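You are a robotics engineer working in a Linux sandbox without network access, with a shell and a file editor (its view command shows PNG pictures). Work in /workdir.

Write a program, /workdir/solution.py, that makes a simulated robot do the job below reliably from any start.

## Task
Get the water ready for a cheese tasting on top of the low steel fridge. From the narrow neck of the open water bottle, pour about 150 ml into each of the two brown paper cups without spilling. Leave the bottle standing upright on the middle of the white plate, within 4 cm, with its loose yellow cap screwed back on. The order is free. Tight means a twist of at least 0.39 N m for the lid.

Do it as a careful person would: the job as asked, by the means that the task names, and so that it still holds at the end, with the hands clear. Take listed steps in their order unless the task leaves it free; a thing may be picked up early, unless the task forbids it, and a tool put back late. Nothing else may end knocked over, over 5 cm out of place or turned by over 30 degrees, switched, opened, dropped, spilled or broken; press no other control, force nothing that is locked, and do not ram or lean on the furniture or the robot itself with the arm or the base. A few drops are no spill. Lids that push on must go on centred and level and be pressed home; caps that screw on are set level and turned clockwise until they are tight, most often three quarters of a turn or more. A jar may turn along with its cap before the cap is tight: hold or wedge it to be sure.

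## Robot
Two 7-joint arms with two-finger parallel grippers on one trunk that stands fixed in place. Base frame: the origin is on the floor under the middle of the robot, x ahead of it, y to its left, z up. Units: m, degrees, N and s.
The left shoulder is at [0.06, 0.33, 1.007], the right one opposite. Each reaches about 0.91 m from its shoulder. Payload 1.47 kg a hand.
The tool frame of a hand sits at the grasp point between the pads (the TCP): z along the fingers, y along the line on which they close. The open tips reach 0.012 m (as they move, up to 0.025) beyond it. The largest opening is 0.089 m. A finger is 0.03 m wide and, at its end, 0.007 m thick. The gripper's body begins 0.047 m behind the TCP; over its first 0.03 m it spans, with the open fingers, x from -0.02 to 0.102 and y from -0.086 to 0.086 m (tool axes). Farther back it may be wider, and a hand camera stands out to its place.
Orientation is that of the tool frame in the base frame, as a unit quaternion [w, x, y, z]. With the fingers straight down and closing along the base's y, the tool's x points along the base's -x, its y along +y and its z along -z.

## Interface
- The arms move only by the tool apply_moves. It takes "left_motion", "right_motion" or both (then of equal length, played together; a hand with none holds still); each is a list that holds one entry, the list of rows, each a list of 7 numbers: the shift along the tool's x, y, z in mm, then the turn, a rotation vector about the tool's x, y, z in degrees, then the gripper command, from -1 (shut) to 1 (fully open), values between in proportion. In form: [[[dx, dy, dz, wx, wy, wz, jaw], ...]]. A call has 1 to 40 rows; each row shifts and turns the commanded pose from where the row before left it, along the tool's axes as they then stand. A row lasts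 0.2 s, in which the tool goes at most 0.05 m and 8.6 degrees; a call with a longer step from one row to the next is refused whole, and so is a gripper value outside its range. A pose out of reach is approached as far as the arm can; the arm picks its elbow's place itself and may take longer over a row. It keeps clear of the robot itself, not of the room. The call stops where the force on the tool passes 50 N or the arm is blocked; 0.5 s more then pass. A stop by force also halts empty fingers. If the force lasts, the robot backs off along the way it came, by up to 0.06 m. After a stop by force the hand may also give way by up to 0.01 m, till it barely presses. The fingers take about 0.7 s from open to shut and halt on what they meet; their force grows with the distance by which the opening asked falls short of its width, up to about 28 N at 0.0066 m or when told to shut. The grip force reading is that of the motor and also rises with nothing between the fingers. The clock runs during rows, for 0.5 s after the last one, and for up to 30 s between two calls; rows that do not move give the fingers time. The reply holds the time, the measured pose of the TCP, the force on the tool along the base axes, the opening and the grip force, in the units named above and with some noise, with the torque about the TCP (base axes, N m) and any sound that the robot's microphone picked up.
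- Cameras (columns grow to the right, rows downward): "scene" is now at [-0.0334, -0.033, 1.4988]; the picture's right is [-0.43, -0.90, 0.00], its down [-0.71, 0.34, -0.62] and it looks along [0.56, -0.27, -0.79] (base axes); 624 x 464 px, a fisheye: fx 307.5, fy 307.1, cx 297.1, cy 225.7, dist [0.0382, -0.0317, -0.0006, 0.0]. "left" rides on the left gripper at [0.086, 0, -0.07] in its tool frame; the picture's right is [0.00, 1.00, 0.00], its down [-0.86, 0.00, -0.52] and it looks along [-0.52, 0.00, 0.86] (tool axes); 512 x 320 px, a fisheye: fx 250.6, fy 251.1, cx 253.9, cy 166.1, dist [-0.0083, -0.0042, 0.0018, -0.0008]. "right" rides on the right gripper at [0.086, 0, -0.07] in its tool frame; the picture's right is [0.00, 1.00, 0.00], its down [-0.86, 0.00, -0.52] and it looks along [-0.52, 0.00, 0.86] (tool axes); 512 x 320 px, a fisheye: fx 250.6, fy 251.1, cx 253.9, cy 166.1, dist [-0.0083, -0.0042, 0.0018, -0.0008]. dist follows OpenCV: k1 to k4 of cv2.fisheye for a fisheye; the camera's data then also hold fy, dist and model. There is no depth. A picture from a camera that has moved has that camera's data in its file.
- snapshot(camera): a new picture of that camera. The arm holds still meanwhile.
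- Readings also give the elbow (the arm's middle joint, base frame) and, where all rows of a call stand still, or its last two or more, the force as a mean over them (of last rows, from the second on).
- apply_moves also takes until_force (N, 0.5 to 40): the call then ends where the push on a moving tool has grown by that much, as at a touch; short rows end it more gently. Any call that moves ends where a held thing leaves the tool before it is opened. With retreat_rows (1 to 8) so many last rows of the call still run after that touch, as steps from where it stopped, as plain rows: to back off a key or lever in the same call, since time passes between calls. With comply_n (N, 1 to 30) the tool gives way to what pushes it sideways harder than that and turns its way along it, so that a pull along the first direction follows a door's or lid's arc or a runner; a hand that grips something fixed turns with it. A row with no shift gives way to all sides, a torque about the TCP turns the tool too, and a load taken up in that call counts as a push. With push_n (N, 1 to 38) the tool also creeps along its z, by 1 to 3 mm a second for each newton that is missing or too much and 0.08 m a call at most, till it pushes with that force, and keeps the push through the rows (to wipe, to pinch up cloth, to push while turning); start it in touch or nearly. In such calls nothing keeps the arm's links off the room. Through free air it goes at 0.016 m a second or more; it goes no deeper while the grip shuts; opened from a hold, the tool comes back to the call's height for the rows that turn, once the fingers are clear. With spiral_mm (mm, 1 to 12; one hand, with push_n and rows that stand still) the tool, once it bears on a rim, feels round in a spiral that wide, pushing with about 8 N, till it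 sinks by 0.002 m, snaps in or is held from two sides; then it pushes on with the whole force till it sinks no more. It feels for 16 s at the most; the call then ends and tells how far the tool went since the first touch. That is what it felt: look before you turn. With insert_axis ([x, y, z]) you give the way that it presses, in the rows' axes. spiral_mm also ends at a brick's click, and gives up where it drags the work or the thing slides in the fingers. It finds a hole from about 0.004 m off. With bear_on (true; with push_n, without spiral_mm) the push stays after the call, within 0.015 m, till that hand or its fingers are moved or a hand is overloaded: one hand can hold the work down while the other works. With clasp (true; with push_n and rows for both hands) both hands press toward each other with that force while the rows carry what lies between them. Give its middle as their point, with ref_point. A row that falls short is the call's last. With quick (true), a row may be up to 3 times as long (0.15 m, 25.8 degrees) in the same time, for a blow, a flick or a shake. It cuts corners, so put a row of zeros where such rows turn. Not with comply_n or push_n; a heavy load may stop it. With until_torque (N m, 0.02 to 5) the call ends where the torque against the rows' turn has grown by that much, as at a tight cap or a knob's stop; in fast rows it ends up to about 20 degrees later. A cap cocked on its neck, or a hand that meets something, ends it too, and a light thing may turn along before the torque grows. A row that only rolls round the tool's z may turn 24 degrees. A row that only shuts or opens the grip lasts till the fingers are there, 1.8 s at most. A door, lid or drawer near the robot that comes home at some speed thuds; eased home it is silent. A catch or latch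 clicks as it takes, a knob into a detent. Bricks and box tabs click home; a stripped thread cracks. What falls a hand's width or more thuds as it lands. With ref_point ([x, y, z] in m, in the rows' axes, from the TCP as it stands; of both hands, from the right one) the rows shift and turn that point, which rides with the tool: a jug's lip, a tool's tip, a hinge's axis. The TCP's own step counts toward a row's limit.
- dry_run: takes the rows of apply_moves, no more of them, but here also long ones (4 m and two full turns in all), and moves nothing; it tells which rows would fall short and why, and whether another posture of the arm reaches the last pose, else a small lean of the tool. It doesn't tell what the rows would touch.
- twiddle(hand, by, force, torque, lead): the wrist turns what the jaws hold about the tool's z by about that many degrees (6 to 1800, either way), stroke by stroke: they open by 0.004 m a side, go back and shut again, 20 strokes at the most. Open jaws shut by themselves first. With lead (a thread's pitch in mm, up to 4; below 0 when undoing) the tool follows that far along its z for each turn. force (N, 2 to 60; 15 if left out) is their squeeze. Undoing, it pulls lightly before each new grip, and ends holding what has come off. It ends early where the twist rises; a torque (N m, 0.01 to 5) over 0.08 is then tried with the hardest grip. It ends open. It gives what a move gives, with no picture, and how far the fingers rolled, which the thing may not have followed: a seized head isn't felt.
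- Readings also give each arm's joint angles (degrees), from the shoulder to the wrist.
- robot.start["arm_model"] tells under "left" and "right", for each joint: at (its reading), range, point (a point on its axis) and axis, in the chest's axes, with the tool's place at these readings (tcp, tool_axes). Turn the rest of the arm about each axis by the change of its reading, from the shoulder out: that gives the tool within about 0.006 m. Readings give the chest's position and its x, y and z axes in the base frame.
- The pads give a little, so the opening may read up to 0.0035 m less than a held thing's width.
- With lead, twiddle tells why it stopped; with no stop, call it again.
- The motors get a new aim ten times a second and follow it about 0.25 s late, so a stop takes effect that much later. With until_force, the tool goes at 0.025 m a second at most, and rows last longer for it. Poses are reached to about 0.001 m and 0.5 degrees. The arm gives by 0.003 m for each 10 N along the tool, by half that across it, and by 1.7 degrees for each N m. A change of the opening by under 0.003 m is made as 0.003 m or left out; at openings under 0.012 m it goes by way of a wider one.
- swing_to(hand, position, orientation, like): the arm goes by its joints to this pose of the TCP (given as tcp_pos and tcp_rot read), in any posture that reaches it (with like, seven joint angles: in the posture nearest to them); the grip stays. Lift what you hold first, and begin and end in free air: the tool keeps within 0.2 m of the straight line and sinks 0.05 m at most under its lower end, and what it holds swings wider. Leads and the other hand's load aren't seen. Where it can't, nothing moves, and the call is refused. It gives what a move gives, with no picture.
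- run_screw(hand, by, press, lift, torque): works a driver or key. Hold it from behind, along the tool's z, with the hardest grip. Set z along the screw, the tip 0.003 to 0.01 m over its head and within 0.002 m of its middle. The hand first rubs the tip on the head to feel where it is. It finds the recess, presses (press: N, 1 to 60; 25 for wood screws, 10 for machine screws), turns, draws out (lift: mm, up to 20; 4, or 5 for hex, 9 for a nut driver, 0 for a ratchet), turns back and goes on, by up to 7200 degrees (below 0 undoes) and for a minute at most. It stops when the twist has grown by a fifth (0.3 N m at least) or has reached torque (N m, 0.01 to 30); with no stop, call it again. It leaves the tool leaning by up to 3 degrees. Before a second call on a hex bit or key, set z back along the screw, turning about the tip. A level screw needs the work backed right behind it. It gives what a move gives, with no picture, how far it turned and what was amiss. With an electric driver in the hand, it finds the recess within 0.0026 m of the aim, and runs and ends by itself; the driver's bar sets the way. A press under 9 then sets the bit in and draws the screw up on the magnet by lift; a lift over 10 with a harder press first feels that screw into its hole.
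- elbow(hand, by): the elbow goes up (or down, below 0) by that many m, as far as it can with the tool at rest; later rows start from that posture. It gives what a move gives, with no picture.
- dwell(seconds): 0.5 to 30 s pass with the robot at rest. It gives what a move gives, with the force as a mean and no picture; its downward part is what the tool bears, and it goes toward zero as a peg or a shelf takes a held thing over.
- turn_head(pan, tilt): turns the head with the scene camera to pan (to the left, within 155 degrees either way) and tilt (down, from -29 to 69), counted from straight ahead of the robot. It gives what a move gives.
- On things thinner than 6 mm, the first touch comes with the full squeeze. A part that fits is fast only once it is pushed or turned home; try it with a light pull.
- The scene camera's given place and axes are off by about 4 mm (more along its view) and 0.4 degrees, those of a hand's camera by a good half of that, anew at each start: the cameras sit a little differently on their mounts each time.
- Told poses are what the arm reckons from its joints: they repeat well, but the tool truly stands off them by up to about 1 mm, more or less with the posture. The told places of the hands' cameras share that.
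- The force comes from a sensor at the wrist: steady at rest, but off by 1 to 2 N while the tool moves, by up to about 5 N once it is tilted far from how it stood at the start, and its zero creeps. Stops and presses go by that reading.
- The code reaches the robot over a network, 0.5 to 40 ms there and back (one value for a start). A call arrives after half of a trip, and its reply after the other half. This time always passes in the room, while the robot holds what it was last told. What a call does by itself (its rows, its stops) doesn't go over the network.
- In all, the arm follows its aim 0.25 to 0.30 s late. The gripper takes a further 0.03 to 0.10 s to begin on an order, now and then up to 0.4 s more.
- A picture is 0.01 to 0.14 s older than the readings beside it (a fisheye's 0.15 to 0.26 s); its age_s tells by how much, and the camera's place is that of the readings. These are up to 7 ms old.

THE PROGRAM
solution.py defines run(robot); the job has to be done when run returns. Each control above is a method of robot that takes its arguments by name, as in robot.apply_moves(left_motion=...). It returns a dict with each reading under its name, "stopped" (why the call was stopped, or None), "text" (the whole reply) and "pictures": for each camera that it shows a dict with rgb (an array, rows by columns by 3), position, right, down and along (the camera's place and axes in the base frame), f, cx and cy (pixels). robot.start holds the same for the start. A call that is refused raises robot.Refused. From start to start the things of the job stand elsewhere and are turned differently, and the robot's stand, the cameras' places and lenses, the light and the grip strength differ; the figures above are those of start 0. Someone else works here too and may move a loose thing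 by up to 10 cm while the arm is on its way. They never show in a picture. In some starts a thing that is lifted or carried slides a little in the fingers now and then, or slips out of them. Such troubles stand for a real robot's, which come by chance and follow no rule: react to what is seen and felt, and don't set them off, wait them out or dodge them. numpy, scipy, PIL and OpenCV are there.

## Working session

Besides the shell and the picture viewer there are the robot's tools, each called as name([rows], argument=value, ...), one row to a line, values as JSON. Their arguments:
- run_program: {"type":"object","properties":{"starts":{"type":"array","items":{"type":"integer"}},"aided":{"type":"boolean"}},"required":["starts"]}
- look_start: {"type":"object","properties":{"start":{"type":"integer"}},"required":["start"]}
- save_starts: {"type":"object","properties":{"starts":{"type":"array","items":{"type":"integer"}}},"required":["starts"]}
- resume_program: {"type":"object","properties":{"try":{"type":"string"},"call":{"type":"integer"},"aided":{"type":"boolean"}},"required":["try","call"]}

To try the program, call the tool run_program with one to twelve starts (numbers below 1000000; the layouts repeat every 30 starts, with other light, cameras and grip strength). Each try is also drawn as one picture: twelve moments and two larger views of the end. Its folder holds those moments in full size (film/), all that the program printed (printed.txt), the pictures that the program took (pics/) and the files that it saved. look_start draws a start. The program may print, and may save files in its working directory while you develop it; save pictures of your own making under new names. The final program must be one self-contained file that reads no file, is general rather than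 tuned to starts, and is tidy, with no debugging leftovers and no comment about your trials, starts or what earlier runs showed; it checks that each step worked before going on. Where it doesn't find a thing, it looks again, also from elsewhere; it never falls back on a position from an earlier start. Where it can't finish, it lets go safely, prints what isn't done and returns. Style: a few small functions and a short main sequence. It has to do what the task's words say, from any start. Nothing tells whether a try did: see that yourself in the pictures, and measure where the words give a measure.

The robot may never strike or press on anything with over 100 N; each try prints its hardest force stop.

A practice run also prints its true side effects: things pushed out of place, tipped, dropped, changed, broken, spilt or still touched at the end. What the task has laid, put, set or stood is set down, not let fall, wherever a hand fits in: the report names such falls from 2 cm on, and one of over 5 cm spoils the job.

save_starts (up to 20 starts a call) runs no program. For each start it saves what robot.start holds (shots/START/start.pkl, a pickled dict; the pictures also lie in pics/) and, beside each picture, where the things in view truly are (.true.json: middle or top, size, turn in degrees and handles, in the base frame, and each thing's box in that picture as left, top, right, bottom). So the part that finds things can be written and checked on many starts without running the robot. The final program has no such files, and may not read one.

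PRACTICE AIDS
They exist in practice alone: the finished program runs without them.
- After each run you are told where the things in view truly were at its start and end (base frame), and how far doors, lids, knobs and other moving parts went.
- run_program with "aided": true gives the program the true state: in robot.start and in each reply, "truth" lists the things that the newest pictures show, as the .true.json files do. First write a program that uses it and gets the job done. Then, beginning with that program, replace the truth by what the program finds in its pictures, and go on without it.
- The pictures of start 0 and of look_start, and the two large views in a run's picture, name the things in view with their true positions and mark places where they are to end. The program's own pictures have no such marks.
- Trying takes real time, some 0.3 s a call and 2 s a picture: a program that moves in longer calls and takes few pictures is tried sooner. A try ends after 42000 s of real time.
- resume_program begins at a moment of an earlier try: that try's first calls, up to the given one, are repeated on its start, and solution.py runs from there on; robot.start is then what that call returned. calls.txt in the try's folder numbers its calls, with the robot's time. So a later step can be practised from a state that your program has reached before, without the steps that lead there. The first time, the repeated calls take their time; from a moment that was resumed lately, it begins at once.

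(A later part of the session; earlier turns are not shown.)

```bash
cd /workdir && cat src/60_steps.py
```

```text
# ---------------------------------------------------------------- moving things

def reach_bottle(job, hand, grips, start):
    """Bring the open fingers round the standing bottle."""
    xy = job.places["bottle"]
    options = [(bonus - 0.0007 * pitch, [start(pitch), *way_to_bottle(xy, job.foot, azimuth, pitch, aloof)], pitch)
               for azimuth, bonus in azimuths(hand, xy, 72, 3) for pitch, aloof in grips]
    (first, *way), hand.pitch = choose(job, hand, options, job.pillars("bottle"), WIDE)
    hand.opening = WIDE
    hand.go(first)
    shift = approach(job, hand, "bottle", way[:2], partial(closed_score if job.capped else ring_score, foot=job.foot), 0.4)
    hand.go(*(pose.moved(shift) for pose in way[2:]), speed=0.4)


def take_bottle(job, hand):
    """Lift the bottle and weigh its water."""
    reach_bottle(job, hand, LIFTING_GRIPS, partial(waiting, hand))
    bare = hand.weight()
    hand.close_on("bottle", 2 * BOTTLE_R, 0.014)
    if not job.capped:
        watch_grip(hand, hand.look())
    del job.places["bottle"]
    hand.go(hand.origin.moved(0.02 * UP), speed=0.3)
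    job.in_bottle = (hand.weight() - bare - 0.3) / 0.00981
    withdraw(job, hand)


def free_spots(job):
    """Places near the front of the top that the left hand can reach from above."""
    spots = [np.array([job.front + x, y]) for x in (0.06, 0.1, 0.14, 0.18) for y in np.arange(-0.08, 0.3, 0.03)]
    return [xy for xy in spots if np.linalg.norm(xy - job.places["plate"]) > PLATE_R + BOTTLE_R + 0.015
            and np.linalg.norm(xy - job.left.shoulder[:2]) < 0.58]


def stand_bottle(job, hand):
    """Stand the bottle on the plate; an open one goes on the top if it can't be steadied there for its cap."""
    plate, options = job.places["plate"], []
    for xy, foot in [(plate, PLATE_FLOOR)] + [(xy, 0) for xy in ([] if job.capped else free_spots(job))]:
        for azimuth, bonus in azimuths(hand, xy, 40, 10):
            way = [side_pose(xy, foot + GRASP_H + up, azimuth, hand.pitch) for up in (CLEAR_H, 0)]
            steadying = [] if job.capped else way_to_bottle(xy, foot, azimuth, *STEADYING_GRIP)[-1:]
            options.append((bonus + 0.035 * (foot > 0), way + steadying, (xy, foot)))
    (over, down, *_), (xy, foot) = choose(job, hand, options, job.pillars("plate"), WIDE, bottle_balls(hand))
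    hand.go(over, speed=0.7)
    if not job.capped:
        watch_grip(hand, hand.look())
    locate([job.left.look(), job.right.look(), head_view(job)], plate_score, plate, 0.3, "plate")
    hand.set_down(Pose(down.position, lifted(hand, down).axes))
    job.places["bottle"], job.foot = xy, foot
    withdraw(job, hand)


def withdraw(job, hand):
    """Up and out of the way; a bottle that stands is let go, a lifted thing stays in the hand."""
    if hand.holds and (hand.holds in job.places or not hand.is_full()):
        hand.let_go()
    if hand.holds == "bottle":
        hand.go(lifted(hand, hand.pose), parked(hand), speed=0.7)
    elif hand.pose.gap(parked(hand))[0] > 0.01:
        rise = max(TOP + 0.32 - hand.pose.position[2], 0.05)
        hand.play(hand.rows([hand.pose.moved(0.03 * UP), hand.pose.moved(rise * UP + [-0.05, 0, 0])], 0.8))
        hand.swing(parked(hand), hand.home)


# ---------------------------------------------------------------- pouring

def tilt_for(kept):
    return np.interp(kept, KEPT, TILTS)


def pour(job, name, stance, amount):
    """Tip the bottle at the pace of a thin, even stream till about that much has left it."""
    hand, ready = job.right, tilt_for(job.in_bottle + 20) - 6
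    pose_at = partial(pouring_pose, hand, job.places[name], *stance)
    running = tilt_for(job.in_bottle - HEAD - np.arange(0, amount, 0.2 * FLOW))
    hand.go(pose_at(ready), speed=0.6)
    hand.look()
    job.in_bottle, job.expected[name] = job.in_bottle - amount, job.served[name] + amount
    hand.go(*map(pose_at, [*np.arange(ready, running[0], 1.2), *running, *(running[-1] - np.arange(2.5, 16, 2.5))]))


def plan_pour(job, name):
    """The direction of the fingers and the side to which the bottle tips."""
    hand, cup, options = job.right, job.places[name], []
    tilts = tilt_for(job.in_bottle) - 8, tilt_for(job.in_bottle), tilt_for(job.in_bottle - SERVING - HEAD) + 5
    for azimuth, bonus in azimuths(hand, cup, 80, 10):
        for side in (-80, -65, -50, -35, 35, 50, 65, 80):
            peering = peering_pose(hand, cup, azimuth, side)
            way = [side_pose(peering.position, GRASP_H + CLEAR_H, azimuth, hand.pitch), peering,
                   *(pouring_pose(hand, cup, azimuth, side, tilt) for tilt in tilts)]
            options.append((bonus - 0.0002 * abs(side), way, (azimuth, side)))
    return choose(job, hand, options, job.pillars(name), 2 * BOTTLE_R, bottle_balls(hand))


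def fill_cup(job, name):
    """Pour in rounds, with a look into the cup after each."""
    hand = job.right
    if not hand.holds:
        take_bottle(job, hand)
    (upright, peering, *_), stance = plan_pour(job, name)
    hand.go(upright, peering, speed=0.7)
    for _ in range(8):
        view = hand.look()
        job.places[name] = locate([view], rim_score, job.places[name], 0.62, name)
        if job.expected[name]:
            job.served[name] = water_in_cup(view, job.places[name], job.expected[name])
        if abs(watch_grip(hand, view)) > 1:
            job.in_bottle += job.expected[name] - job.served[name]
        if not job.wants_water(name):
            return hand.go(lifted(hand, upright), parked(hand), speed=0.7)
        missing = SERVING - job.served[name]
        pour(job, name, stance, min(missing, 0.6 * missing + 15))
        hand.go(peering, speed=0.6)
    raise Trouble(f"the {name} does not fill")


# ---------------------------------------------------------------- closing

def plan_cap(job, spots, pitches):
    """The way down to a cap at one of the spots; at a pitch near 50 degrees the camera is right above it."""
    options = [(bonus - 0.0006 * abs(pitch - 52), way_to_cap(xy, azimuth, pitch), (xy, pitch))
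               for xy in spots for azimuth, bonus in azimuths(job.left, xy, 90, 10) for pitch in pitches]
    return choose(job, job.left, options, job.pillars("cap"), CAP_OPENING)


def take_cap(job):
    hand = job.left
    way, (_, hand.pitch) = plan_cap(job, [job.places["cap"]], (42, 52, 62, 75, 90))
    hand.opening = CAP_OPENING
    hand.go(way[0])
    shift = approach(job, hand, "cap", way[1:3], outline_score, 0.4)
    hand.feel(way[3].moved(shift))
    hand.close_on("cap", 2 * CAP_R, 0.007)
    del job.places["cap"]
    hand.go(way[1].moved(shift), way[0], parked(hand), speed=0.8)


def put_cap_aside(job):
    hand = job.left
    way, (xy, _) = plan_cap(job, free_spots(job)[::2], [hand.pitch])
    hand.go(*way[:2])
    hand.set_down(way[3])
    job.places["cap"] = xy
    withdraw(job, hand)


def steady_bottle(job):
    """The right hand holds the standing bottle with its camera level with the neck."""
    hand = job.right
    reach_bottle(job, hand, [STEADYING_GRIP], lambda pitch: parked(hand))
    hand.close_on("bottle", 2 * BOTTLE_R, 0.015)
    watch_grip(hand, hand.look())


def cap_height(job):
    """What the right camera sees of the cap: the height of its edge above the ring."""
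    hand = job.right
    return cap_lift(hand.look(), bottle_axes(hand), hand.pose.position + hand.pose.axes @ hand.ring)


def right_arm_pillars(job):
    (centres,), radii = balls(job.right, np.array([job.right["joint angles"]]), 2 * BOTTLE_R)
    return [(x, y, radius, z - TOP + radius) for (x, y, z), radius in zip(centres, radii)]


def seat_cap(job):
    """Line the cap up with the neck in one picture, and set it on."""
    hand, xy, mouth = job.left, job.places["bottle"], job.foot + BOTTLE_H
    options = [(bonus, [cap_pose(xy - 0.045 * heading(azimuth)[:2], mouth + 0.045, azimuth, hand.pitch),
                        cap_pose(xy, mouth + 0.006, azimuth, hand.pitch)], None)
               for azimuth, bonus in azimuths(hand, xy, 70, 10)]
    (aside, over), _ = choose(job, hand, options, job.pillars("bottle") + right_arm_pillars(job), CAP_OPENING)
    for _ in range(3):
        hand.go(aside, speed=0.7)
        view = hand.look()
        job.places["bottle"] = locate([view], partial(neck_score, foot=job.foot, frame=bottle_axes(job.right)), xy, 0.2, "neck")
        cap = locate([view], partial(outline_score, foot=mouth + 0.045), xy + (aside.position - over.position)[:2], 0.4, "cap")
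        lined_up = Pose([*(hand.pose.position[:2] + job.places["bottle"] - cap), over.position[2]], over.axes)
        hand.go(lined_up.moved(0.012 * UP), lined_up, speed=0.4)
        hand.feel(lined_up.moved(-0.025 * UP))
        if cap_height(job) > SEATED:
            hand.play(hand.rows([hand.pose], 1), push_n=8, spiral_mm=5, insert_axis=(-UP @ hand.pose.axes).tolist())
        job.capped = cap_height(job) < SEATED
        if job.capped:
            return hand.let_go()
        hand.go(lined_up.moved(0.012 * UP), speed=0.4)
    raise Trouble("the cap does not go on the neck")


def screw_cap(job):
    """Turn the cap from above till it resists; it is tight if it has also come down to the ring."""
    hand, xy, mouth = job.left, job.places["bottle"], job.foot + BOTTLE_H
    frame = axes(bearing(job.right.pose.axes[:, 2]), 90)
    hand.go(hand.pose.moved(0.04 * UP), Pose(above(xy, mouth + 0.055), frame), speed=0.7)
    hand.go(Pose(above(xy, mouth + 0.015), frame), speed=0.3)
    hand.call("twiddle", hand=hand.side, by=720, force=15, torque=0.5, lead=3)
    resisted, height = "torque" in str(hand.readings["stopped"]), cap_height(job)
    job.capped, job.tight = height < SEATED, resisted and height < TIGHT
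    if not job.tight:
        raise Trouble("the cap is not tight")


# ---------------------------------------------------------------- the job

def clear_away(job):
    withdraw(job, job.left)
    withdraw(job, job.right)
    if job.left.holds == "cap":
        put_cap_aside(job)


def close_bottle(job):
    if not job.capped:
        take_cap(job)
    if job.right.holds:
        stand_bottle(job, job.right)
    steady_bottle(job)
    if not job.capped:
        seat_cap(job)
    screw_cap(job)


def work(job):
    for name in filter(job.wants_water, CUPS):
        fill_cup(job, name)
    if not job.tight:
        return close_bottle(job)
    if not job.left.holds:
        take_bottle(job, job.left)
    stand_bottle(job, job.left)


def give_up(job):
    """Put what is still held back where it was taken, and clear the hands."""
    for hand in (job.left, job.right):
        with suppress(Trouble, hand.robot.Refused):
            withdraw(job, hand)
            if hand.holds:
                hand.go(hand.origin.moved(0.25 * UP), speed=0.7)
                hand.set_down(hand.origin)
                hand.let_go()
                withdraw(job, hand)
    print("Not done:", ", ".join(job.undone()))


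def run(robot):
    job = Job(robot)
    for _ in range(8):
        try:
            unfold(job)
            clear_away(job)
            survey(job)
            if not job.undone():
                return print("Done.")
            work(job)
        except (Trouble, robot.Refused) as trouble:
            print(f"Starting afresh: {trouble}.")
    give_up(job)
```

```bash
cd /workdir && cat dev/trace.py dev/build.sh dev/fake.py dev/tring.py dev/tring2.py dev/ringdata.py; cat /tmp/summ.py; cat /tmp/smoke.py; nproc; free -g
```

```text
import time, pickle, sys, traceback
KNOWN = {}
np.set_printoptions(precision=4, suppress=True, linewidth=250)
LOG = open('log.txt', 'w'); SPY = None; VIEWS = []; STATE = []
def log(*a):
    print(f"[{SPY.n} {SPY.last['clock']:.0f}s]", *a, file=LOG, flush=True)
class Spy:
    def __init__(s, robot):
        s.r = robot; s.start = robot.start; s.Refused = robot.Refused; s.note(robot.start); s.n = 0; s.last = dict(robot.start); s.t0 = time.time()
    def note(s, r):
        for n in set(t['name'] for t in r.get('truth', [])): KNOWN[n] = [t for t in r['truth'] if t['name'] == n]
    def __getattr__(s, name):
        def f(**kw):
            try: r = getattr(s.r, name)(**kw)
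            except s.Refused as e:
                log(name, 'REFUSED', str(e)[:300]); raise
            s.note(r); s.n += 1; s.last.update(r)
            if name == 'dry_run':
                if 'fall short' in r['text']: log('dry', r['text'][:200])
            elif name == 'snapshot':
                VIEWS.append((s.n, kw['camera'], {k: v for k, v in s.last.items() if k not in ('pictures', 'text', 'arm_model')}, r['pictures'][kw['camera']], sys._getframe(2).f_code.co_name))
            else:
                ex = [l for l in r['text'].split('\n') if l and not l.startswith(('left_', 'right_', 'chest', 'head', 'clock', 'left joints', 'right joints'))]
                if ex or r.get('stopped') or name == 'swing_to': log(name, ex)
            return r
        return f
def tr(name):
    return [(t['centre'], t.get('tilt'), t.get('yaw')) for t in KNOWN.get(name, [])]
def traced(name, show, owner=None):
    inner = getattr(owner, name) if owner else globals()[name]
    def f(*a, **k):
        try: r = inner(*a, **k)
        except Exception as e:
            log(name, 'RAISED', repr(e)); raise
        if show: log(name, *show(r, *a))
        return r
    if owner: setattr(owner, name, f)
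    else: globals()[name] = f
def hs(h): return (h.side, h['tcp_pos'], 'F', h['contact_force'], 'w', h['grip_width'], h['finger_force'], 'q', np.round(h['joint angles']))
def hook_locate():
    global locate
    inner = locate
    def locate(views, score, guess, least, name):
        r, q = peak(views, score, grid(guess, 0.03, 0.0015))
        log('locate', name, r, round(float(q), 2), 'guess', guess, tr({'cap': 'lid', 'plate': 'tasting plate', 'bottle': 'water bottle', 'neck': 'water bottle'}.get(name, 'paper cup')))
        return inner(views, score, guess, least, name)
hook_locate()
def hook_go():
    inner = Hand.go
    def go(self, *poses, speed=1.0):
        try: inner(self, *poses, speed=speed)
        except Trouble:
            log('GO FAILED', sys._getframe(1).f_code.co_name, np.round(self.pose.gap(poses[-1]), 3), poses[-1].position, *hs(self)); raise
    Hand.go = go
hook_go()
def show_choice(r, job, hand, options, pillars, opening, load=()):
    g, s = rate(job, hand, [r[0]], pillars, opening, load)
    return [hand.side, r[1], 'az', round(bearing(r[0][-1].axes[:, 1]) + 90), 'gap', round(g[0] * 1000), 'spare', round(s[0]), 'from', np.round(hand['joint angles'])]
def state(job):
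    STATE.append((SPY.n, {k: (dict(v) if isinstance(v, dict) else v) for k, v in vars(job).items() if k not in ('left', 'right')},
                  {h.side: {k: (vars(v) if isinstance(v, Pose) else v) for k, v in vars(h).items() if k not in ('robot', 'readings')} for h in (job.left, job.right)}))
    return []
traced('find_things', lambda r, *a: [{k: (v[0].round(3).tolist(), round(float(v[1]), 2)) for k, v in r.items()}])
traced('survey', lambda r, job: ['front', round(job.front, 3), 'clutter', job.clutter.n, *state(job)])
traced('choose', show_choice)
traced('ring_in_hand', lambda r, view, frame, guess: [((r[0] - guess) @ frame * 1000).round(1), round(float(r[1]), 2), tr('water bottle')])
traced('watch_grip', lambda r, hand, view: ['swing', round(r, 1), 'pitch', round(hand.pitch, 1)] )
traced('water_in_cup', lambda r, view, xy, e: [round(r), 'expected', round(e)])
traced('pour', lambda r, job, name, stance, amount: [round(amount), 'left', round(job.in_bottle)])
traced('take_bottle', lambda r, job, hand: [round(job.in_bottle), *hs(hand), *state(job)])
traced('fill_cup', lambda r, job, name: ['weight', round(job.right['contact_force'][2], 2), *state(job)])
traced('take_cap', lambda r, job: [tr('lid'), *state(job)])
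traced('stand_bottle', lambda r, job, hand: [tr('water bottle'), *state(job)])
traced('steady_bottle', lambda r, job: state(job))
traced('seat_cap', lambda r, job: state(job))
traced('close_on', lambda r, hand, *a: hs(hand), Hand)
traced('let_go', lambda r, hand: [*hs(hand), tr('lid'), tr('water bottle')], Hand)
traced('feel', lambda r, hand, pose: [r, *hs(hand)], Hand)
traced('swing', lambda r, hand, *a: hs(hand), Hand)
traced('cap_height', lambda r, job: [round(r * 1000, 1), tr('lid')])
traced('screw_cap', lambda r, job: [tr('lid'), tr('water bottle'), *state(job)])
_run = run
def run(robot):
    global SPY
    SPY = Spy(robot)
    try: _run(SPY)
    except Exception:
        log(traceback.format_exc()); raise
    finally:
        log('end real', round(time.time() - SPY.t0)); pickle.dump(VIEWS, open('views.pkl', 'wb')); pickle.dump(STATE, open('state.pkl', 'wb'))
#!/bin/bash
# build.sh [dev]  -> solution.py
cd /workdir
if [ "$1" = dev ]; then shift; cat src/*.py dev/trace.py "$@" > solution.py; else cat src/*.py > solution.py; fi
python3 -m py_compile solution.py
import sys; sys.path.insert(0,'dev')
from data import *
from lib0 import Arm,quat2mat,mat2quat
exec(src('10','20','30','40','50','60'))
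np.set_printoptions(precision=3,suppress=True,linewidth=200)
from tik import follow
np.set_printoptions(precision=3,suppress=True,linewidth=200)
import os; HUBX,HUBZ=map(float,os.environ.get('HUB','0.55,1.36').split(','))
LAY=pickle.load(open('dev/layouts.pkl','rb'))
class Fake:
    class Refused(Exception): pass
    def __init__(s,n):
        s.start={k:v for k,v in pickle.load(open(f'shots/{n}/start.pkl','rb')).items() if k!='pictures'}; s.A={h:Arm(s.start,h) for h in ('left','right')}
        s.q={h:np.radians(s.start[h+'_joint angles']) for h in s.A}; s.w={h:0.089 for h in s.A}; s.t=0; s.F=0
    def out(s,stopped=None):
        r={'stopped':stopped,'right_mean force':[0,0,s.F],'left_mean force':[0,0,0]}
        for h in s.A:
            p,R,_,_=s.A[h].fk(s.q[h]); r.update({h+'_tcp_pos':list(p),h+'_tcp_rot':mat2quat(R),h+'_joint angles':list(np.degrees(s.q[h])),h+'_grip_width':s.w[h]+0.004*(s.w[h]<0.0501)})
        return r
    def apply_moves(s,left_motion=None,right_motion=None,**k):
        h='left' if left_motion else 'right'; rows=(left_motion or right_motion)[0]; p,R,_,_=s.A[h].fk(s.q[h]); P=[]
        assert len(rows)<=40
        if 'until_force' in k: rows=rows[:max(1,len(rows)//2)]
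        for r in rows:
            assert np.linalg.norm(r[:3])<=50 and np.linalg.norm(r[3:6])<=8.6 and -1<=r[6]<=1
            p=p+R@r[:3]/1000; R=R@turn(np.radians(r[3:6])); P.append(Pose(p,R))
        s.q[h]=follow(s.A[h],s.q[h],P); s.w[h]=(rows[-1][6]+1)/2*WIDE; s.t+=0.2*len(rows)+0.5
        return s.out('force' if 'until_force' in k else None)
    def dry_run(s,**k): return {'text':'ok'}
    def dwell(s,seconds): s.F=-3.95 if s.w['right']<0.06 else 0; return s.out()
    def swing_to(s,hand,position,orientation,like):
        q,ok=s.A[hand].ik(np.array(position),quat2mat(orientation),np.radians(like)); OUT.append('sw%d'%np.abs(np.degrees(q-s.q[hand])).max()) if hand=='right' else 0; s.q[hand]=q; s.t+=3; return s.out()
    def turn_head(s,**k): return s.out()
    def twiddle(s,**k): s.w['left']=0.046; return s.out('torque')
Hand.look=lambda s:None
head_view=lambda job:None
def find_things(job,views):
    P=job.places; f={'first cup':L['cups'][ORDER],'second cup':L['cups'][1-ORDER],'plate':L['plate'],'cap':L['cap'],'bottle':P.get('bottle',L['bottle'])}
    if job.capped: del f['cap']
    if job.right.holds or job.left.holds=='bottle': del f['bottle']
    return {k:(v,2) for k,v in f.items()}
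front_edge=lambda v:L['front']
clutter_points=lambda *a:L['clutter']
locate=lambda views,score,guess,least,name:guess
ring_in_hand=lambda view,frame,guess:(guess,1)
water_in_cup=lambda view,xy,e:e
cap_height=lambda job:0.005
_choose=choose; OUT=[]
def choose(job,hand,options,pillars,opening,load=()):
    t=time.time(); who=sys._getframe(1).f_code.co_name.split('_')
    try: way,label=_choose(job,hand,options,pillars,opening,load)
    except Trouble:
        g,sp=rate(job,hand,[o[1] for o in options],pillars,opening,load); OUT.append(f'{who} FAIL gap {g[sp>4].max(initial=-1):.3f} spare {sp[g>0].max(initial=-99):.0f}'); raise SystemExit
    g,sp=rate(job,hand,[way],pillars,opening,load)
    lab=('plate' if label[1] else np.round(label[0],2)) if who[0]=='stand' else label[1] if who[-1]=='cap' and who[0]=='plan' else '' if label is None else np.round(label).astype(int)
    OUT.append(f'{who[-1][:4] if who[0]=="plan" else who[0]}{lab}:{g[0]*1000:.0f}/{sp[0]:.0f}'+('!' if g[0]<0.012 or sp[0]<12 else '')); TT.append(time.time()-t)
    return way,label
if __name__=='__main__':
  ORDER=int(sys.argv[1])
  for n in list(map(int,sys.argv[2:])) or range(30):
    L=LAY[n]; F=Fake(n); OUT=[]; TT=[0]; print_=print; print=lambda *a:OUT.append(' '.join(a))
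    try: run(F)
    except SystemExit: pass
    print=print_; print(n,' '.join(OUT),f'{F.t:.0f}s {max(TT):.1f}',flush=True)
from ringdata import *
from scipy.optimize import minimize
D=[(a,b,c,View(p),*rest) for a,b,c,p,*rest in items()]
def samples(view,frame,centre,gap,P):
    a=np.radians(np.linspace(-P['arc'],P['arc'],P['n']))
    out=np.column_stack([-np.cos(a),np.sin(a),0*a])@frame.T; along=np.column_stack([np.sin(a),np.cos(a),0*a])@frame.T
    band=P['R']*out; across=np.cross(along,centre+band-view.position); across/=np.linalg.norm(across,axis=1,keepdims=True)
    half=P['t']*np.abs((across*out).sum(1))+P['h']*np.abs(across@frame[:,2])
    return np.array([band+s*np.maximum(half+g,0)[:,None]*across for s in (-1,1) for g in (-gap,gap)])
def score(view,frame,centres,centre,gap,P):
    y=np.nan_to_num(np.minimum(view.read(view.yellow,centres[...,None,None,:]+samples(view,frame,centre,gap,P)),0.6)).mean(-1)
    return y@[1,-1,1,-1]/1.2
def fit(view,pose,w,pitch,ring,P):
    def frame(s): return pose.axes@axes(0,pitch+s).T*[P['sx'],min(1,(w+P['dw'])/0.064),1]
    best=(-1,)
    offs=np.stack(np.meshgrid(np.arange(-12,13,2),np.arange(-6,7,1.5),np.arange(-24,10,1.2)),-1).reshape(-1,3)/1000
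    for s in range(-4,25,4):
        c=pose.position+pose.axes@turn([0,np.radians(s),0])@ring; C=c+offs@frame(s).T
        q=score(view,frame(s),C,c,0.001,P); k=q.argmax()
        if q[k]>best[0]: best=(q[k],s,C[k])
    _,s,c=best
    def cost(x):
        cc=c+frame(s)@x[:3]/1000; return -score(view,frame(s+x[3]),cc,cc,P['gap'],P)
    r=minimize(cost,np.zeros(4),method='Nelder-Mead',options=dict(initial_simplex=np.vstack([np.zeros(4),np.diag([2,1,1,3])]),xatol=0.05,fatol=1e-4))
    return pose.local(c+frame(s)@r.x[:3]/1000),pitch+s+r.x[3],-r.fun
P0=dict(arc=90,n=19,R=0.0147,t=0.0007,h=0.0023,sx=1,dw=0.002,gap=0.0005)
if __name__=='__main__':
    for run,n,who,view,pose,w,tp,tr,tilt in D:
        if who in('pour','cap_height'): continue
        p0=min((0,10,17,24),key=lambda p:abs(p-tp+2)); t=time.time()
        ring,p,q=fit(view,pose,w,p0,0.076*(UP@axes(0,p0)),P0)
        print(run,n,who,'tilt',tilt,'true pitch %.1f fit %.1f  d %.1f'%(tp,p,p-tp),'ring err',1000*axes(0,tp)@(ring-tr),'q %.2f'%q,'%.2fs'%(time.time()-t))
from tring import *
S=[d for d in D if d[2] not in('pour','cap_height') and not (d[0]=='014_start11' and d[1]>35) and (d[0],d[1]) not in (('013_start7',86),('013_start7',51))]
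S=S[::2]+[d for d in S[1::2] if d[2]=='steady_bottle']
def local(d,P):
    run,n,who,view,pose,w,tp,tr,tilt=d
    sy=min(1,(w+P['dw'])/0.064); frame=lambda s: pose.axes@axes(0,tp+s).T*[1+P['k']*(1-sy),sy,1]
    c0=START[run,n]
    def cost(x):
        cc=c0+frame(0)@x[:3]/1000; return -score(view,frame(x[3]),cc,cc,P['gap'],P)
    r=minimize(cost,np.zeros(4),method='Nelder-Mead',options=dict(initial_simplex=np.vstack([np.zeros(4),np.diag([2,1,1,3])]),xatol=0.05,fatol=1e-4))
    return [*(1000*axes(0,tp)@(pose.local(c0+frame(0)@r.x[:3]/1000)-tr)),r.x[3],-r.fun,tp]
START={}
for d in S:
    run,n,who,view,pose,w,tp,tr,tilt=d; p0=min((0,10,17,24),key=lambda p:abs(p-tp+2))
    START[run,n]=pose.position+pose.axes@fit(view,pose,w,p0,0.076*(UP@axes(0,p0)),P0)[0]
for ch in [{},dict(k=1),dict(k=1,dw=0),dict(k=1,dw=-0.002),dict(k=0.5,dw=0),dict(k=1,dw=0,h=0.002),dict(k=1,dw=0,h=0.002,t=0.0005),dict(k=1,dw=0,h=0.002,t=0.001),dict(k=1,dw=0,h=0.0018),dict(k=1,dw=0,h=0.002,R=0.0142),dict(k=1,dw=0,h=0.002,arc=75),dict(k=1,dw=0,h=0.002,gap=0.0003),dict(k=1,dw=0,h=0.002,gap=0.0008)]:
    P={**P0,'k':0,**ch}; R=np.array([local(d,P) for d in S]); g=[R[:,5]<5,(R[:,5]>5)&(R[:,5]<14),R[:,5]>14]
    print(ch,'q %.3f'%R[:,4].mean(),*[f'| {R[m,:4].mean(0)} sd {R[m,:4].std(0)}' for m in g])
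import sys; sys.path.insert(0,'dev')
from data import *
from lib0 import quat2mat
exec(src('10','20'))
np.set_printoptions(precision=1,suppress=True,linewidth=200)
def items(pattern='runs/01[34]_start*/views.pkl'):
    for f in sorted(glob.glob(pattern)):
        first=None
        for v in pickle.load(open(f,'rb')):
            r=v[2]; h=v[1]
            if h=='scene' or not 0.045<r[h+'_grip_width']<0.06 or r[h+'_finger_force']<3: continue
            b=[t for t in r.get('truth',[]) if t['name']=='water bottle']
            if not b: continue
            pose=Pose(r[h+'_tcp_pos'],quat2mat(r[h+'_tcp_rot']))
            if np.linalg.norm(pose.position-b[0]['centre'])>0.07: continue
            # pitch at which the bottle is upright, from the true tilt
            ps=np.arange(-10,50,0.1); ax=np.array([pose.axes@(UP@axes(0,p)) for p in ps]); tilt=np.degrees(np.arccos(ax[:,2].clip(-1,1)))
            k0=tilt.argmin(); k=np.abs(tilt[:k0+1]-b[0]['tilt']).argmin()
            yield f.split('/')[1],v[0],(v[4] if len(v)>4 else ''),v[3],pose,r[h+'_grip_width'],ps[k],pose.local(np.array(b[0]['centre']))+(RING_H-0.1065)*(UP@axes(0,ps[k])),b[0]['tilt']
import sys,re,numpy as np
for f in sys.argv[1:]:
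    L=open(f).read().strip().split('\n'); out={}
    for l in L:
        seen={}
        for k,g,s in re.findall(r'(reach0|reach|pour|cap|stand|seat)[^:]*:(-?\d+)/(-?\d+)',l):
            out.setdefault(k,[]).append((int(g),int(s)))
    print(f,'fail',[l.split()[0] for l in L if 'Done.' not in l],'carry',sum('stand[' in l for l in L),'tight',sum(l.count('!') for l in L),' '.join(f'{k}:{np.percentile(np.array(v)[:,0],5):.0f}/{np.percentile(np.array(v)[:,1],5):.0f}' for k,v in out.items()))
import sys,os; sys.path.insert(0,'/workdir/dev'); os.chdir('/workdir')
import fake; fake.ORDER=0; fake.L=fake.LAY[7]
g=vars(fake); os.chdir('/tmp'); 
g['choose']=g['_choose']; g['peak']=lambda *a:(fake.np.zeros(2),1)
exec(open('/workdir/dev/trace.py').read(),g); os.chdir('/workdir')
F=fake.Fake(7); o=F.out
F.out=lambda st=None:{**o(st),'text':'','clock':F.t}
g['run'](F); print(open('/tmp/log.txt').read()[-2500:])
2
               total        used        free      shared  buff/cache   available
Mem:               3           0           3           0           0           3
Swap:              0           0           0
```

```bash
cd /workdir && ls runs; ls runs/014*; ls shots | head -50; ls shots/0
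```

```text
003_start1
004_start1
005_start1
006_start1
007_start4
008_start4
009_start30
009_start31
009_start32
009_start35
009_start37
009_start41
009_start42
009_start43
009_start50
009_start51
009_start57
009_start59
010_start4
011_start4
012_start0
012_start1
012_start13
012_start15
012_start2
012_start20
012_start21
012_start23
012_start29
012_start3
012_start7
012_start8
013_start0
013_start23
013_start4
013_start7
014_start11
014_start2
014_start20
014_start22
014_start23
014_start7
runs/014_start11:
calls.txt
film
film.png
log.txt
pics
printed.txt
solution.py
state.pkl
views.pkl

runs/014_start2:
calls.txt
film
film.png
log.txt
pics
printed.txt
solution.py
state.pkl
views.pkl

runs/014_start20:
calls.txt
film
film.png
log.txt
pics
printed.txt
solution.py
state.pkl
views.pkl

runs/014_start22:
calls.txt
film
film.png
log.txt
pics
printed.txt
solution.py
state.pkl
views.pkl

runs/014_start23:
calls.txt
film
film.png
log.txt
pics
printed.txt
solution.py
state.pkl
views.pkl

runs/014_start7:
calls.txt
film
film.png
log.txt
pics
printed.txt
solution.py
state.pkl
views.pkl
0
1
10
11
12
13
14
15
16
17
18
19
2
20
21
22
23
24
25
26
27
28
29
3
4
5
6
7
8
9
pics
start.pkl
```

```bash
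cd /workdir && cut -c1-260 runs/014_start11/log.txt | head -70; echo; cut -c1-260 runs/014_start7/log.txt | head -90
```

```text
[17 25s] find_things {'first cup': ([0.582, -0.054], 1.76), 'second cup': ([0.512, -0.296], 1.54), 'plate': ([0.508, 0.324], 1.54), 'cap': ([0.715, 0.075], 2.2), 'bottle': ([0.595, 0.055], 1.46)}
[17 25s] survey front 0.426 clutter 512
[18 25s] choose right 24 az 66 gap 17 spare 53 from [-10. -49.  -6. 106.  20.  84. -30.]
[21 33s] locate bottle [0.592 0.055] 0.98 guess [0.595 0.055] [([0.59, 0.052, 0.976], 0, -177.0)]
[23 35s] locate bottle [0.5935 0.055 ] 0.92 guess [0.595 0.055] [([0.59, 0.052, 0.976], 0, -177.0)]
[26 40s] close_on right [0.5895, 0.048, 0.9961] F [-1.0, -0.6, 3.6] w 0.056 24.1 q [  32.   14.   -3.  114.  103.   34. -121.]
[27 40s] ring_in_hand [ 3.2 -0.4 -1.9] 0.65 [([0.59, 0.053, 0.977], 0, -177.0)]
[27 40s] watch_grip swing 0 pitch 24
[30 48s] take_bottle 589 right [0.5304, -0.3385, 1.361] F [-0.2, -0.5, -3.5] w 0.0555 22.7 q [  1. -31.  -7. 113.  34.  41. -42.]
[31 48s] choose right (np.float64(27.866511042085218), -35) az -1 gap 117 spare 40 from [  1. -31.  -7. 113.  34.  41. -42.]
[33 54s] locate first cup [ 0.582  -0.0555] 0.81 guess [ 0.582 -0.054] [([0.576, -0.056, 0.926], 0, 75.0), ([0.507, -0.295, 0.926], 0, 28.0)]
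[33 54s] ring_in_hand [-2.8 -0.2 -1.3] 0.59 [([0.471, 0.012, 1.085], 35, 132.0)]
[33 54s] watch_grip swing 2.0 pitch 26.0
[37 70s] pour 105 left 484
[39 72s] locate first cup [ 0.582  -0.0575] 0.8 guess [ 0.582 -0.056] [([0.576, -0.056, 0.926], 0, 75.0), ([0.507, -0.295, 0.926], 0, 28.0)]
[39 72s] water_in_cup 63 expected 105
[39 72s] ring_in_hand [ 0.2  2.3 15.8] 0.16 [([0.471, 0.013, 1.082], 29, 129.0)]
[39 72s] watch_grip RAISED Trouble('the bottle does not sit right in the hand')
[39 72s] fill_cup RAISED Trouble('the bottle does not sit right in the hand')
[47 82s] find_things {'first cup': ([0.582, -0.056], 1.77), 'second cup': ([0.512, -0.296], 1.99), 'plate': ([0.508, 0.324], 1.63), 'cap': ([0.71, 0.07], 2.67)}
[47 82s] survey front 0.426 clutter 512
[48 82s] choose right (np.float64(27.69474190272729), -35) az -6 gap 117 spare 40 from [  3. -31.  -9. 111.  30.  43. -38.]
[50 89s] locate first cup [ 0.582 -0.056] 0.82 guess [ 0.582 -0.056] [([0.576, -0.056, 0.926], 0, 75.0), ([0.507, -0.295, 0.926], 0, 28.0)]
[50 89s] water_in_cup 75 expected 105
[50 89s] ring_in_hand [14.3 -4.2  6.5] 0.15 [([0.471, 0.013, 1.079], 29, 130.0)]
[50 89s] watch_grip RAISED Trouble('the bottle does not sit right in the hand')
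[50 89s] fill_cup RAISED Trouble('the bottle does not sit right in the hand')
[58 100s] find_things {'first cup': ([0.582, -0.056], 1.85), 'second cup': ([0.512, -0.296], 2.1), 'plate': ([0.508, 0.324], 1.56), 'cap': ([0.715, 0.07], 2.9)}
[58 100s] survey front 0.426 clutter 512
[59 100s] choose right (np.float64(27.69474190272729), -35) az -6 gap 117 spare 40 from [  5. -31. -10. 112.  29.  42. -37.]
[61 107s] locate first cup [ 0.582 -0.056] 0.81 guess [ 0.582 -0.056] [([0.576, -0.056, 0.926], 0, 75.0), ([0.507, -0.295, 0.926], 0, 28.0)]
[61 107s] water_in_cup 54 expected 105
[61 107s] ring_in_hand [13.7 -3.  10.7] 0.16 [([0.465, 0.012, 1.072], 29, 131.0)]
[61 107s] watch_grip RAISED Trouble('the bottle does not sit right in the hand')
[61 107s] fill_cup RAISED Trouble('the bottle does not sit right in the hand')
[69 117s] find_things {'first cup': ([0.582, -0.056], 1.85), 'second cup': ([0.512, -0.296], 2.14), 'plate': ([0.508, 0.324], 1.55), 'cap': ([0.715, 0.07], 2.9)}
[69 117s] survey front 0.426 clutter 512
[70 117s] choose right (np.float64(27.69474190272729), -35) az -6 gap 117 spare 40 from [  8. -31. -12. 112.  26.  41. -36.]
[72 124s] locate first cup [ 0.5835 -0.0575] 0.78 guess [ 0.582 -0.056] [([0.576, -0.056, 0.926], 0, 75.0), ([0.507, -0.295, 0.926], 0, 28.0)]
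[72 124s] water_in_cup 47 expected 105
[72 124s] ring_in_hand [-0.7  2.5 16.4] 0.16 [([0.464, 0.014, 1.068], 29, 131.0)]
[72 124s] watch_grip RAISED Trouble('the bottle does not sit right in the hand')
[72 124s] fill_cup RAISED Trouble('the bottle does not sit right in the hand')
[80 135s] find_things {'first cup': ([0.582, -0.056], 1.9), 'second cup': ([0.512, -0.298], 2.1), 'plate': ([0.508, 0.324], 1.56), 'cap': ([0.715, 0.07], 2.9)}
[80 135s] survey front 0.426 clutter 512
[81 135s] choose right (np.float64(27.69474190272729), -35) az -6 gap 119 spare 40 from [ 10. -31. -14. 112.  24.  41. -35.]
[83 142s] locate first cup [ 0.582 -0.056] 0.81 guess [ 0.582 -0.056] [([0.576, -0.056, 0.926], 0, 75.0), ([0.507, -0.295, 0.926], 0, 28.0)]
[83 142s] water_in_cup 68 expected 105
[83 142s] ring_in_hand [13.4 -3.3 10.4] 0.16 [([0.462, 0.02, 1.064], 28, 132.0)]
[83 142s] watch_grip RAISED Trouble('the bottle does not sit right in the hand')
[83 142s] fill_cup RAISED Trouble('the bottle does not sit right in the hand')
[91 152s] find_things {'first cup': ([0.582, -0.056], 1.83), 'second cup': ([0.512, -0.296], 2.07), 'plate': ([0.508, 0.324], 1.58), 'cap': ([0.715, 0.07], 2.89)}
[91 152s] survey front 0.426 clutter 512
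[92 152s] choose right (np.float64(27.69474190272729), -35) az -6 gap 117 spare 39 from [ 14. -32. -16. 112.  21.  40. -33.]
[94 159s] locate first cup [ 0.582 -0.056] 0.83 guess [ 0.582 -0.056] [([0.576, -0.056, 0.926], 0, 75.0), ([0.507, -0.295, 0.926], 0, 28.0)]
[94 159s] water_in_cup 54 expected 105
[94 159s] ring_in_hand [-12.7   5.8 -23.5] 0.17 [([0.455, 0.015, 1.059], 25, 138.0)]
[94 159s] watch_grip RAISED Trouble('the bottle does not sit right in the hand')
[94 159s] fill_cup RAISED Trouble('the bottle does not sit right in the hand')
[102 171s] find_things {'first cup': ([0.582, -0.056], 1.89), 'second cup': ([0.512, -0.296], 2.12), 'plate': ([0.508, 0.324], 1.57), 'cap': ([0.715, 0.07], 2.92)}
[102 171s] survey front 0.426 clutter 512
[103 171s] choose right (np.float64(27.69474190272729), -35) az -6 gap 117 spare 39 from [ 17. -33. -18. 113.  18.  39. -31.]
[105 179s] locate first cup [ 0.582  -0.0545] 0.82 guess [ 0.582 -0.056] [([0.576, -0.056, 0.926], 0, 75.0), ([0.507, -0.295, 0.926], 0, 28.0)]
[105 179s] water_in_cup 49 expected 105
[105 179s] ring_in_hand [-13.3   5.3 -29.5] 0.21 [([0.453, 0.014, 1.057], 24, 143.0)]
[105 179s] watch_grip RAISED Trouble('the bottle does not sit right in the hand')
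[105 179s] fill_cup RAISED Trouble('the bottle does not sit right in the hand')
[106 182s] apply_moves ['heard: thud', 'stopped in row 14 (right hand): the held thing left the tool; the commanded pose is now the measured one']
[106 182s] GO FAILED withdraw [0.245 1.274] [ 0.53 -0.34  1.36] right [0.499, -0.1358, 1.2284] F [-0.2, 0.0, -0.6] w 0.0488 0.1 q [ 14. -36.  10. 139.  11.  12.  -5.]
[107 183s] let_go right [0.4991, -0.1362, 1.2282] F [-0.1, -0.1, -0.3] w 0.0887 0.0 q [ 14. -36.  10. 139.  11.  12.  -5.] [([0.71, 0.07, 0.876], 0, -90.0)] [([0.533, 0.027, 0.901], 90, 166.0)]

[17 25s] find_things {'first cup': ([0.616, -0.254], 1.9), 'second cup': ([0.54, -0.03], 1.76), 'plate': ([0.54, 0.42], 1.8), 'cap': ([0.665, 0.07], 2.96), 'bottle': ([0.77, -0.015], 2.98)}
[17 25s] survey front 0.378 clutter 577
[18 25s] choose right 17 az 30 gap 31 spare 29 from [ -8. -49.  -6. 106.  19.  84. -29.]
[21 34s] locate bottle [ 0.77  -0.018] 0.73 guess [ 0.77  -0.015] [([0.767, -0.015, 0.976], 0, -90.0)]
[23 35s] locate bottle [ 0.77  -0.018] 0.91 guess [ 0.77  -0.015] [([0.767, -0.015, 0.976], 0, -90.0)]
[26 40s] close_on right [0.7664, -0.0195, 0.9916] F [-1.3, 0.7, 2.2] w 0.055 21.8 q [  40.   37.  -20.   84.  147.   16. -138.]
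[27 40s] ring_in_hand [ 6.2 -3.  -2.2] 0.81 [([0.77, -0.017, 0.977], 0, -92.0)]
[27 40s] watch_grip swing 0 pitch 17
[30 48s] take_bottle 388 right [0.5292, -0.341, 1.3582] F [-0.2, 0.4, -4.3] w 0.0557 17.8 q [  4. -34.  -9. 119.  42.  31. -50.]
[31 48s] choose right (np.float64(7.782177009901126), -35) az -29 gap 45 spare 36 from [  4. -34.  -9. 119.  42.  31. -50.]
[33 54s] locate first cup [ 0.6145 -0.2585] 0.79 guess [ 0.616 -0.254] [([0.536, -0.03, 0.926], 0, -110.0), ([0.612, -0.256, 0.926], 0, -112.0)]
[33 54s] ring_in_hand [ 1.4 -0.2 -0.7] 0.78 [([0.536, -0.158, 1.09], 41, -117.0)]
[33 54s] watch_grip swing -1.0 pitch 16.0
[37 71s] pour 105 left 283
[39 73s] locate first cup [ 0.6143 -0.258 ] 0.8 guess [ 0.6143 -0.258 ] [([0.536, -0.03, 0.926], 0, -110.0), ([0.612, -0.256, 0.926], 0, -112.0)]
[39 73s] water_in_cup 85 expected 105
[39 73s] ring_in_hand [-7.9  0.3 -0.1] 0.74 [([0.537, -0.158, 1.089], 37, -120.0)]
[39 73s] watch_grip swing 5.7 pitch 21.7
[43 86s] pour 54 left 249
[45 88s] locate first cup [ 0.614 -0.258] 0.8 guess [ 0.614 -0.258] [([0.536, -0.03, 0.926], 0, -110.0), ([0.612, -0.256, 0.926], 0, -112.0)]
[45 88s] water_in_cup 133 expected 139
[45 88s] ring_in_hand [-0.7  0.1  1.4] 0.72 [([0.538, -0.158, 1.089], 37, -120.0)]
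[45 88s] watch_grip swing 0.5 pitch 22.2
[48 96s] pour 17 left 232
[50 99s] locate first cup [ 0.614  -0.2577] 0.8 guess [ 0.614  -0.2577] [([0.536, -0.03, 0.926], 0, -110.0), ([0.612, -0.256, 0.926], 0, -112.0)]
[50 99s] water_in_cup 154 expected 150
[50 99s] ring_in_hand [ 0.5 -0.2 -0.7] 0.7 [([0.537, -0.158, 1.089], 37, -119.0)]
[50 99s] watch_grip swing -0.4 pitch 21.8
[51 103s] fill_cup weight -2.2
[52 103s] choose right (np.float64(32.00001923832752), -35) az -10 gap 80 spare 40 from [-18. -32.   4. 114.  50.  44. -52.]
[54 109s] locate second cup [ 0.537  -0.0315] 0.85 guess [ 0.54 -0.03] [([0.536, -0.03, 0.926], 0, -110.0), ([0.612, -0.256, 0.926], 0, -112.0)]
[54 109s] ring_in_hand [-0.4  0.3 -0.1] 0.72 [([0.428, 0.026, 1.09], 37, -94.0)]
[54 109s] watch_grip swing 0.3 pitch 22.1
[58 127s] pour 105 left 127
[60 130s] locate second cup [ 0.5374 -0.0313] 0.85 guess [ 0.5374 -0.0313] [([0.536, -0.03, 0.926], 0, -110.0), ([0.612, -0.256, 0.926], 0, -112.0)]
[60 130s] water_in_cup 99 expected 105
[60 130s] ring_in_hand [-0.1 -0.2  0.2] 0.72 [([0.428, 0.025, 1.089], 37, -95.0)]
[60 130s] watch_grip swing 0.1 pitch 22.2
[63 141s] pour 45 left 82
[65 144s] locate second cup [ 0.5384 -0.0306] 0.87 guess [ 0.5384 -0.0306] [([0.536, -0.03, 0.926], 0, -110.0), ([0.612, -0.256, 0.926], 0, -112.0)]
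[65 144s] water_in_cup 150 expected 145
[65 144s] ring_in_hand [-0.1 -0.2  0.5] 0.71 [([0.427, 0.025, 1.089], 37, -95.0)]
[65 144s] watch_grip swing 0.1 pitch 22.2
[66 149s] fill_cup weight -1.0
[67 149s] choose left (array([0.665, 0.07 ]), 52) az -23 gap 34 spare 62 from [ 23. -54. -13. 107.  -4.  80. -10.]
[70 154s] locate cap [0.6635 0.0715] 0.71 guess [0.665 0.07 ] [([0.66, 0.07, 0.876], 0, -90.0)]
[72 156s] locate cap [0.662  0.0715] 0.86 guess [0.665 0.07 ] [([0.66, 0.07, 0.876], 0, -90.0)]
[73 160s] feel False left [0.6521, 0.0763, 0.9019] F [0.7, 0.3, 0.4] w 0.0499 0.1 q [ 23.  21.  -0. 119.  -1.   2.   1.]
[74 161s] close_on left [0.6522, 0.0762, 0.902] F [1.0, 0.5, 2.6] w 0.0314 21.5 q [ 22.  21.   1. 119.  -0.   2.   0.]
[75 166s] take_cap [([0.541, 0.336, 1.333], 0, -84.0)]
[76 166s] choose right (array([0.438, 0.13 ]), 0) az 41 gap 32 spare 25 from [-22. -31.   7. 113.  52.  46. -53.]
[78 171s] ring_in_hand [-6.4  0.3  0.5] 0.57 [([0.44, 0.131, 1.123], 0, -92.0)]
[78 171s] watch_grip swing 4.6 pitch 26.8
[81 171s] locate plate [0.5415 0.417 ] 0.8 guess [0.54 0.42] [([0.535, 0.416, 0.88], 0, 5.0)]
[83 177s] apply_moves ["stopped in row 15 (right hand): the force on the tool changed by as much as was asked; the commanded pose now lies on the row's line, as far along as the tool got"]
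[83 177s] feel True right [0.4379, 0.1292, 0.9942] F [-0.5, 0.7, 0.0] w 0.0547 14.4 q [-72. -15. 128. 139.  17. -30.   3.]
[84 178s] let_go right [0.4379, 0.1292, 0.9943] F [-0.3, 0.6, -0.2] w 0.089 0.1 q [-72. -15. 127. 139.  16. -30.   3.] [([0.541, 0.336, 1.333], 0, -84.0)] [([0.432, 0.124, 0.976], 0, -92.0)]
[86 184s] swing_to []
[86 184s] swing right [0.3301, -0.3401, 1.3606] F [-0.2, 0.4, 0.3] w 0.089 0.1 q [ -9. -49.  -6. 106.  19.  84. -29.]
[86 184s] stand_bottle [([0.432, 0.124, 0.976], 0, -92.0)]
[87 184s] choose right 0 az 81 gap 27 spare 24 from [ -9. -49.  -6. 106.  19.  84. -29.]
[90 189s] locate bottle [0.435  0.1255] 0.99 guess [0.438 0.13 ] [([0.432, 0.124, 0.976], 0, -92.0)]
[92 190s] locate bottle [0.432 0.124] 0.87 guess [0.438 0.13 ] [([0.432, 0.124, 0.976], 0, -92.0)]
[94 194s] close_on right [0.4311, 0.1182, 0.9942] F [-0.3, 0.3, 2.1] w 0.0544 16.9 q [  42.    9.   -7.  134.  128.   66. -151.]
[95 194s] ring_in_hand [ 9.2 -1.8 -5.2] 0.8 [([0.432, 0.125, 0.977], 0, -91.0)]
[95 194s] watch_grip swing 0 pitch 0
[95 194s] steady_bottle
[96 194s] choose left None az -49 gap 31 spare 41 from [ 18. -13. -21.  78.  10.  79. -23.]
[98 197s] locate neck [0.4353 0.1261] 0.76 guess [0.4323 0.1246] [([0.432, 0.125, 0.977], 0, -91.0)]
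[98 197s] locate cap [0.4027 0.16  ] 0.64 guess [0.4027 0.1585] [([0.401, 0.16, 1.131], 1, -112.0)]
[100 201s] apply_moves ["stopped in row 7 (left hand): the force on the tool changed by as much as was asked; the commanded pose now lies on the row's line, as far along as the tool got"]
[100 201s] feel True left [0.4259, 0.1332, 1.1105] F [0.9, 0.0, 0.8] w 0.0314 21.1 q [ 30. -38.  -6. 141.  18.  43. -34.]
[101 201s] cap_height 7.4 [([0.432, 0.125, 1.083], 0, -112.0)]
[102 201s] cap_height 7.2 [([0.432, 0.125, 1.083], 0, -112.0)]
[103 202s] let_go left [0.426, 0.1333, 1.1105] F [0.9, 0.2, 0.4] w 0.0506 0.0 q [ 30. -38.  -6. 141.  18.  43. -34.] [([0.433, 0.126, 1.083], 0, -112.0)] [([0.432, 0.125, 0.977], 0, -92.0)]
[103 202s] seat_cap
[106 227s] twiddle ['fingers rolled: 211.0', 'strokes: 3', 'stopped: the twist at the wrist rose to the torque asked for']
[107 227s] cap_height 4.4 [([0.432, 0.125, 1.08], 0, -14.0)]
[107 227s] screw_cap [([0.432, 0.125, 1.08], 0, -14.0)] [([0.432, 0.125, 0.977], 0, -91.0)]
[109 234s] swing_to []
[109 234s] swing left [0.33, 0.3408, 1.3601] F [0.9, 0.5, 0.4] w 0.0506 0.0 q [ -22.  -16.   -5.   67. -150.  -95.  145.]
[110 236s] let_go right [0.4313, 0.118, 0.9941] F [0.1, 0.7, -0.6] w 0.089 0.1 q [  42.    9.   -7.  134.  128.   66. -151.] [([0.432, 0.124, 1.08], 0, -14.0)] [([0.432, 0.124, 0.976], 0, -91.0)]
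[112 241s] swing_to []
[112 241s] swing right [0.3296, -0.3402, 1.3594] F [0.2, 0.5, -0.3] w 0.089 0.1 q [-40. -48.   1. 104.  38.  95. -45.]
[125 254s] find_things {'first cup': ([0.616, -0.254], 1.87), 'second cup': ([0.538, -0.028], 1.62), 'plate': ([0.54, 0.42], 1.78), 'bottle': ([0.435, 0.125], 2.43)}
[125 254s] survey front 0.378 clutter 577
[125 254s] choose RAISED Trouble('there is no free way for the left arm')
[125 254s] take_bottle RAISED Trouble('there is no free way for the left arm')
[138 269s] find_things {'first cup': ([0.616, -0.254], 1.85), 'second cup': ([0.54, -0.03], 1.7), 'plate': ([0.54, 0.42], 1.8), 'bottle': ([0.435, 0.125], 2.57)}
[138 269s] survey front 0.378 clutter 577
```

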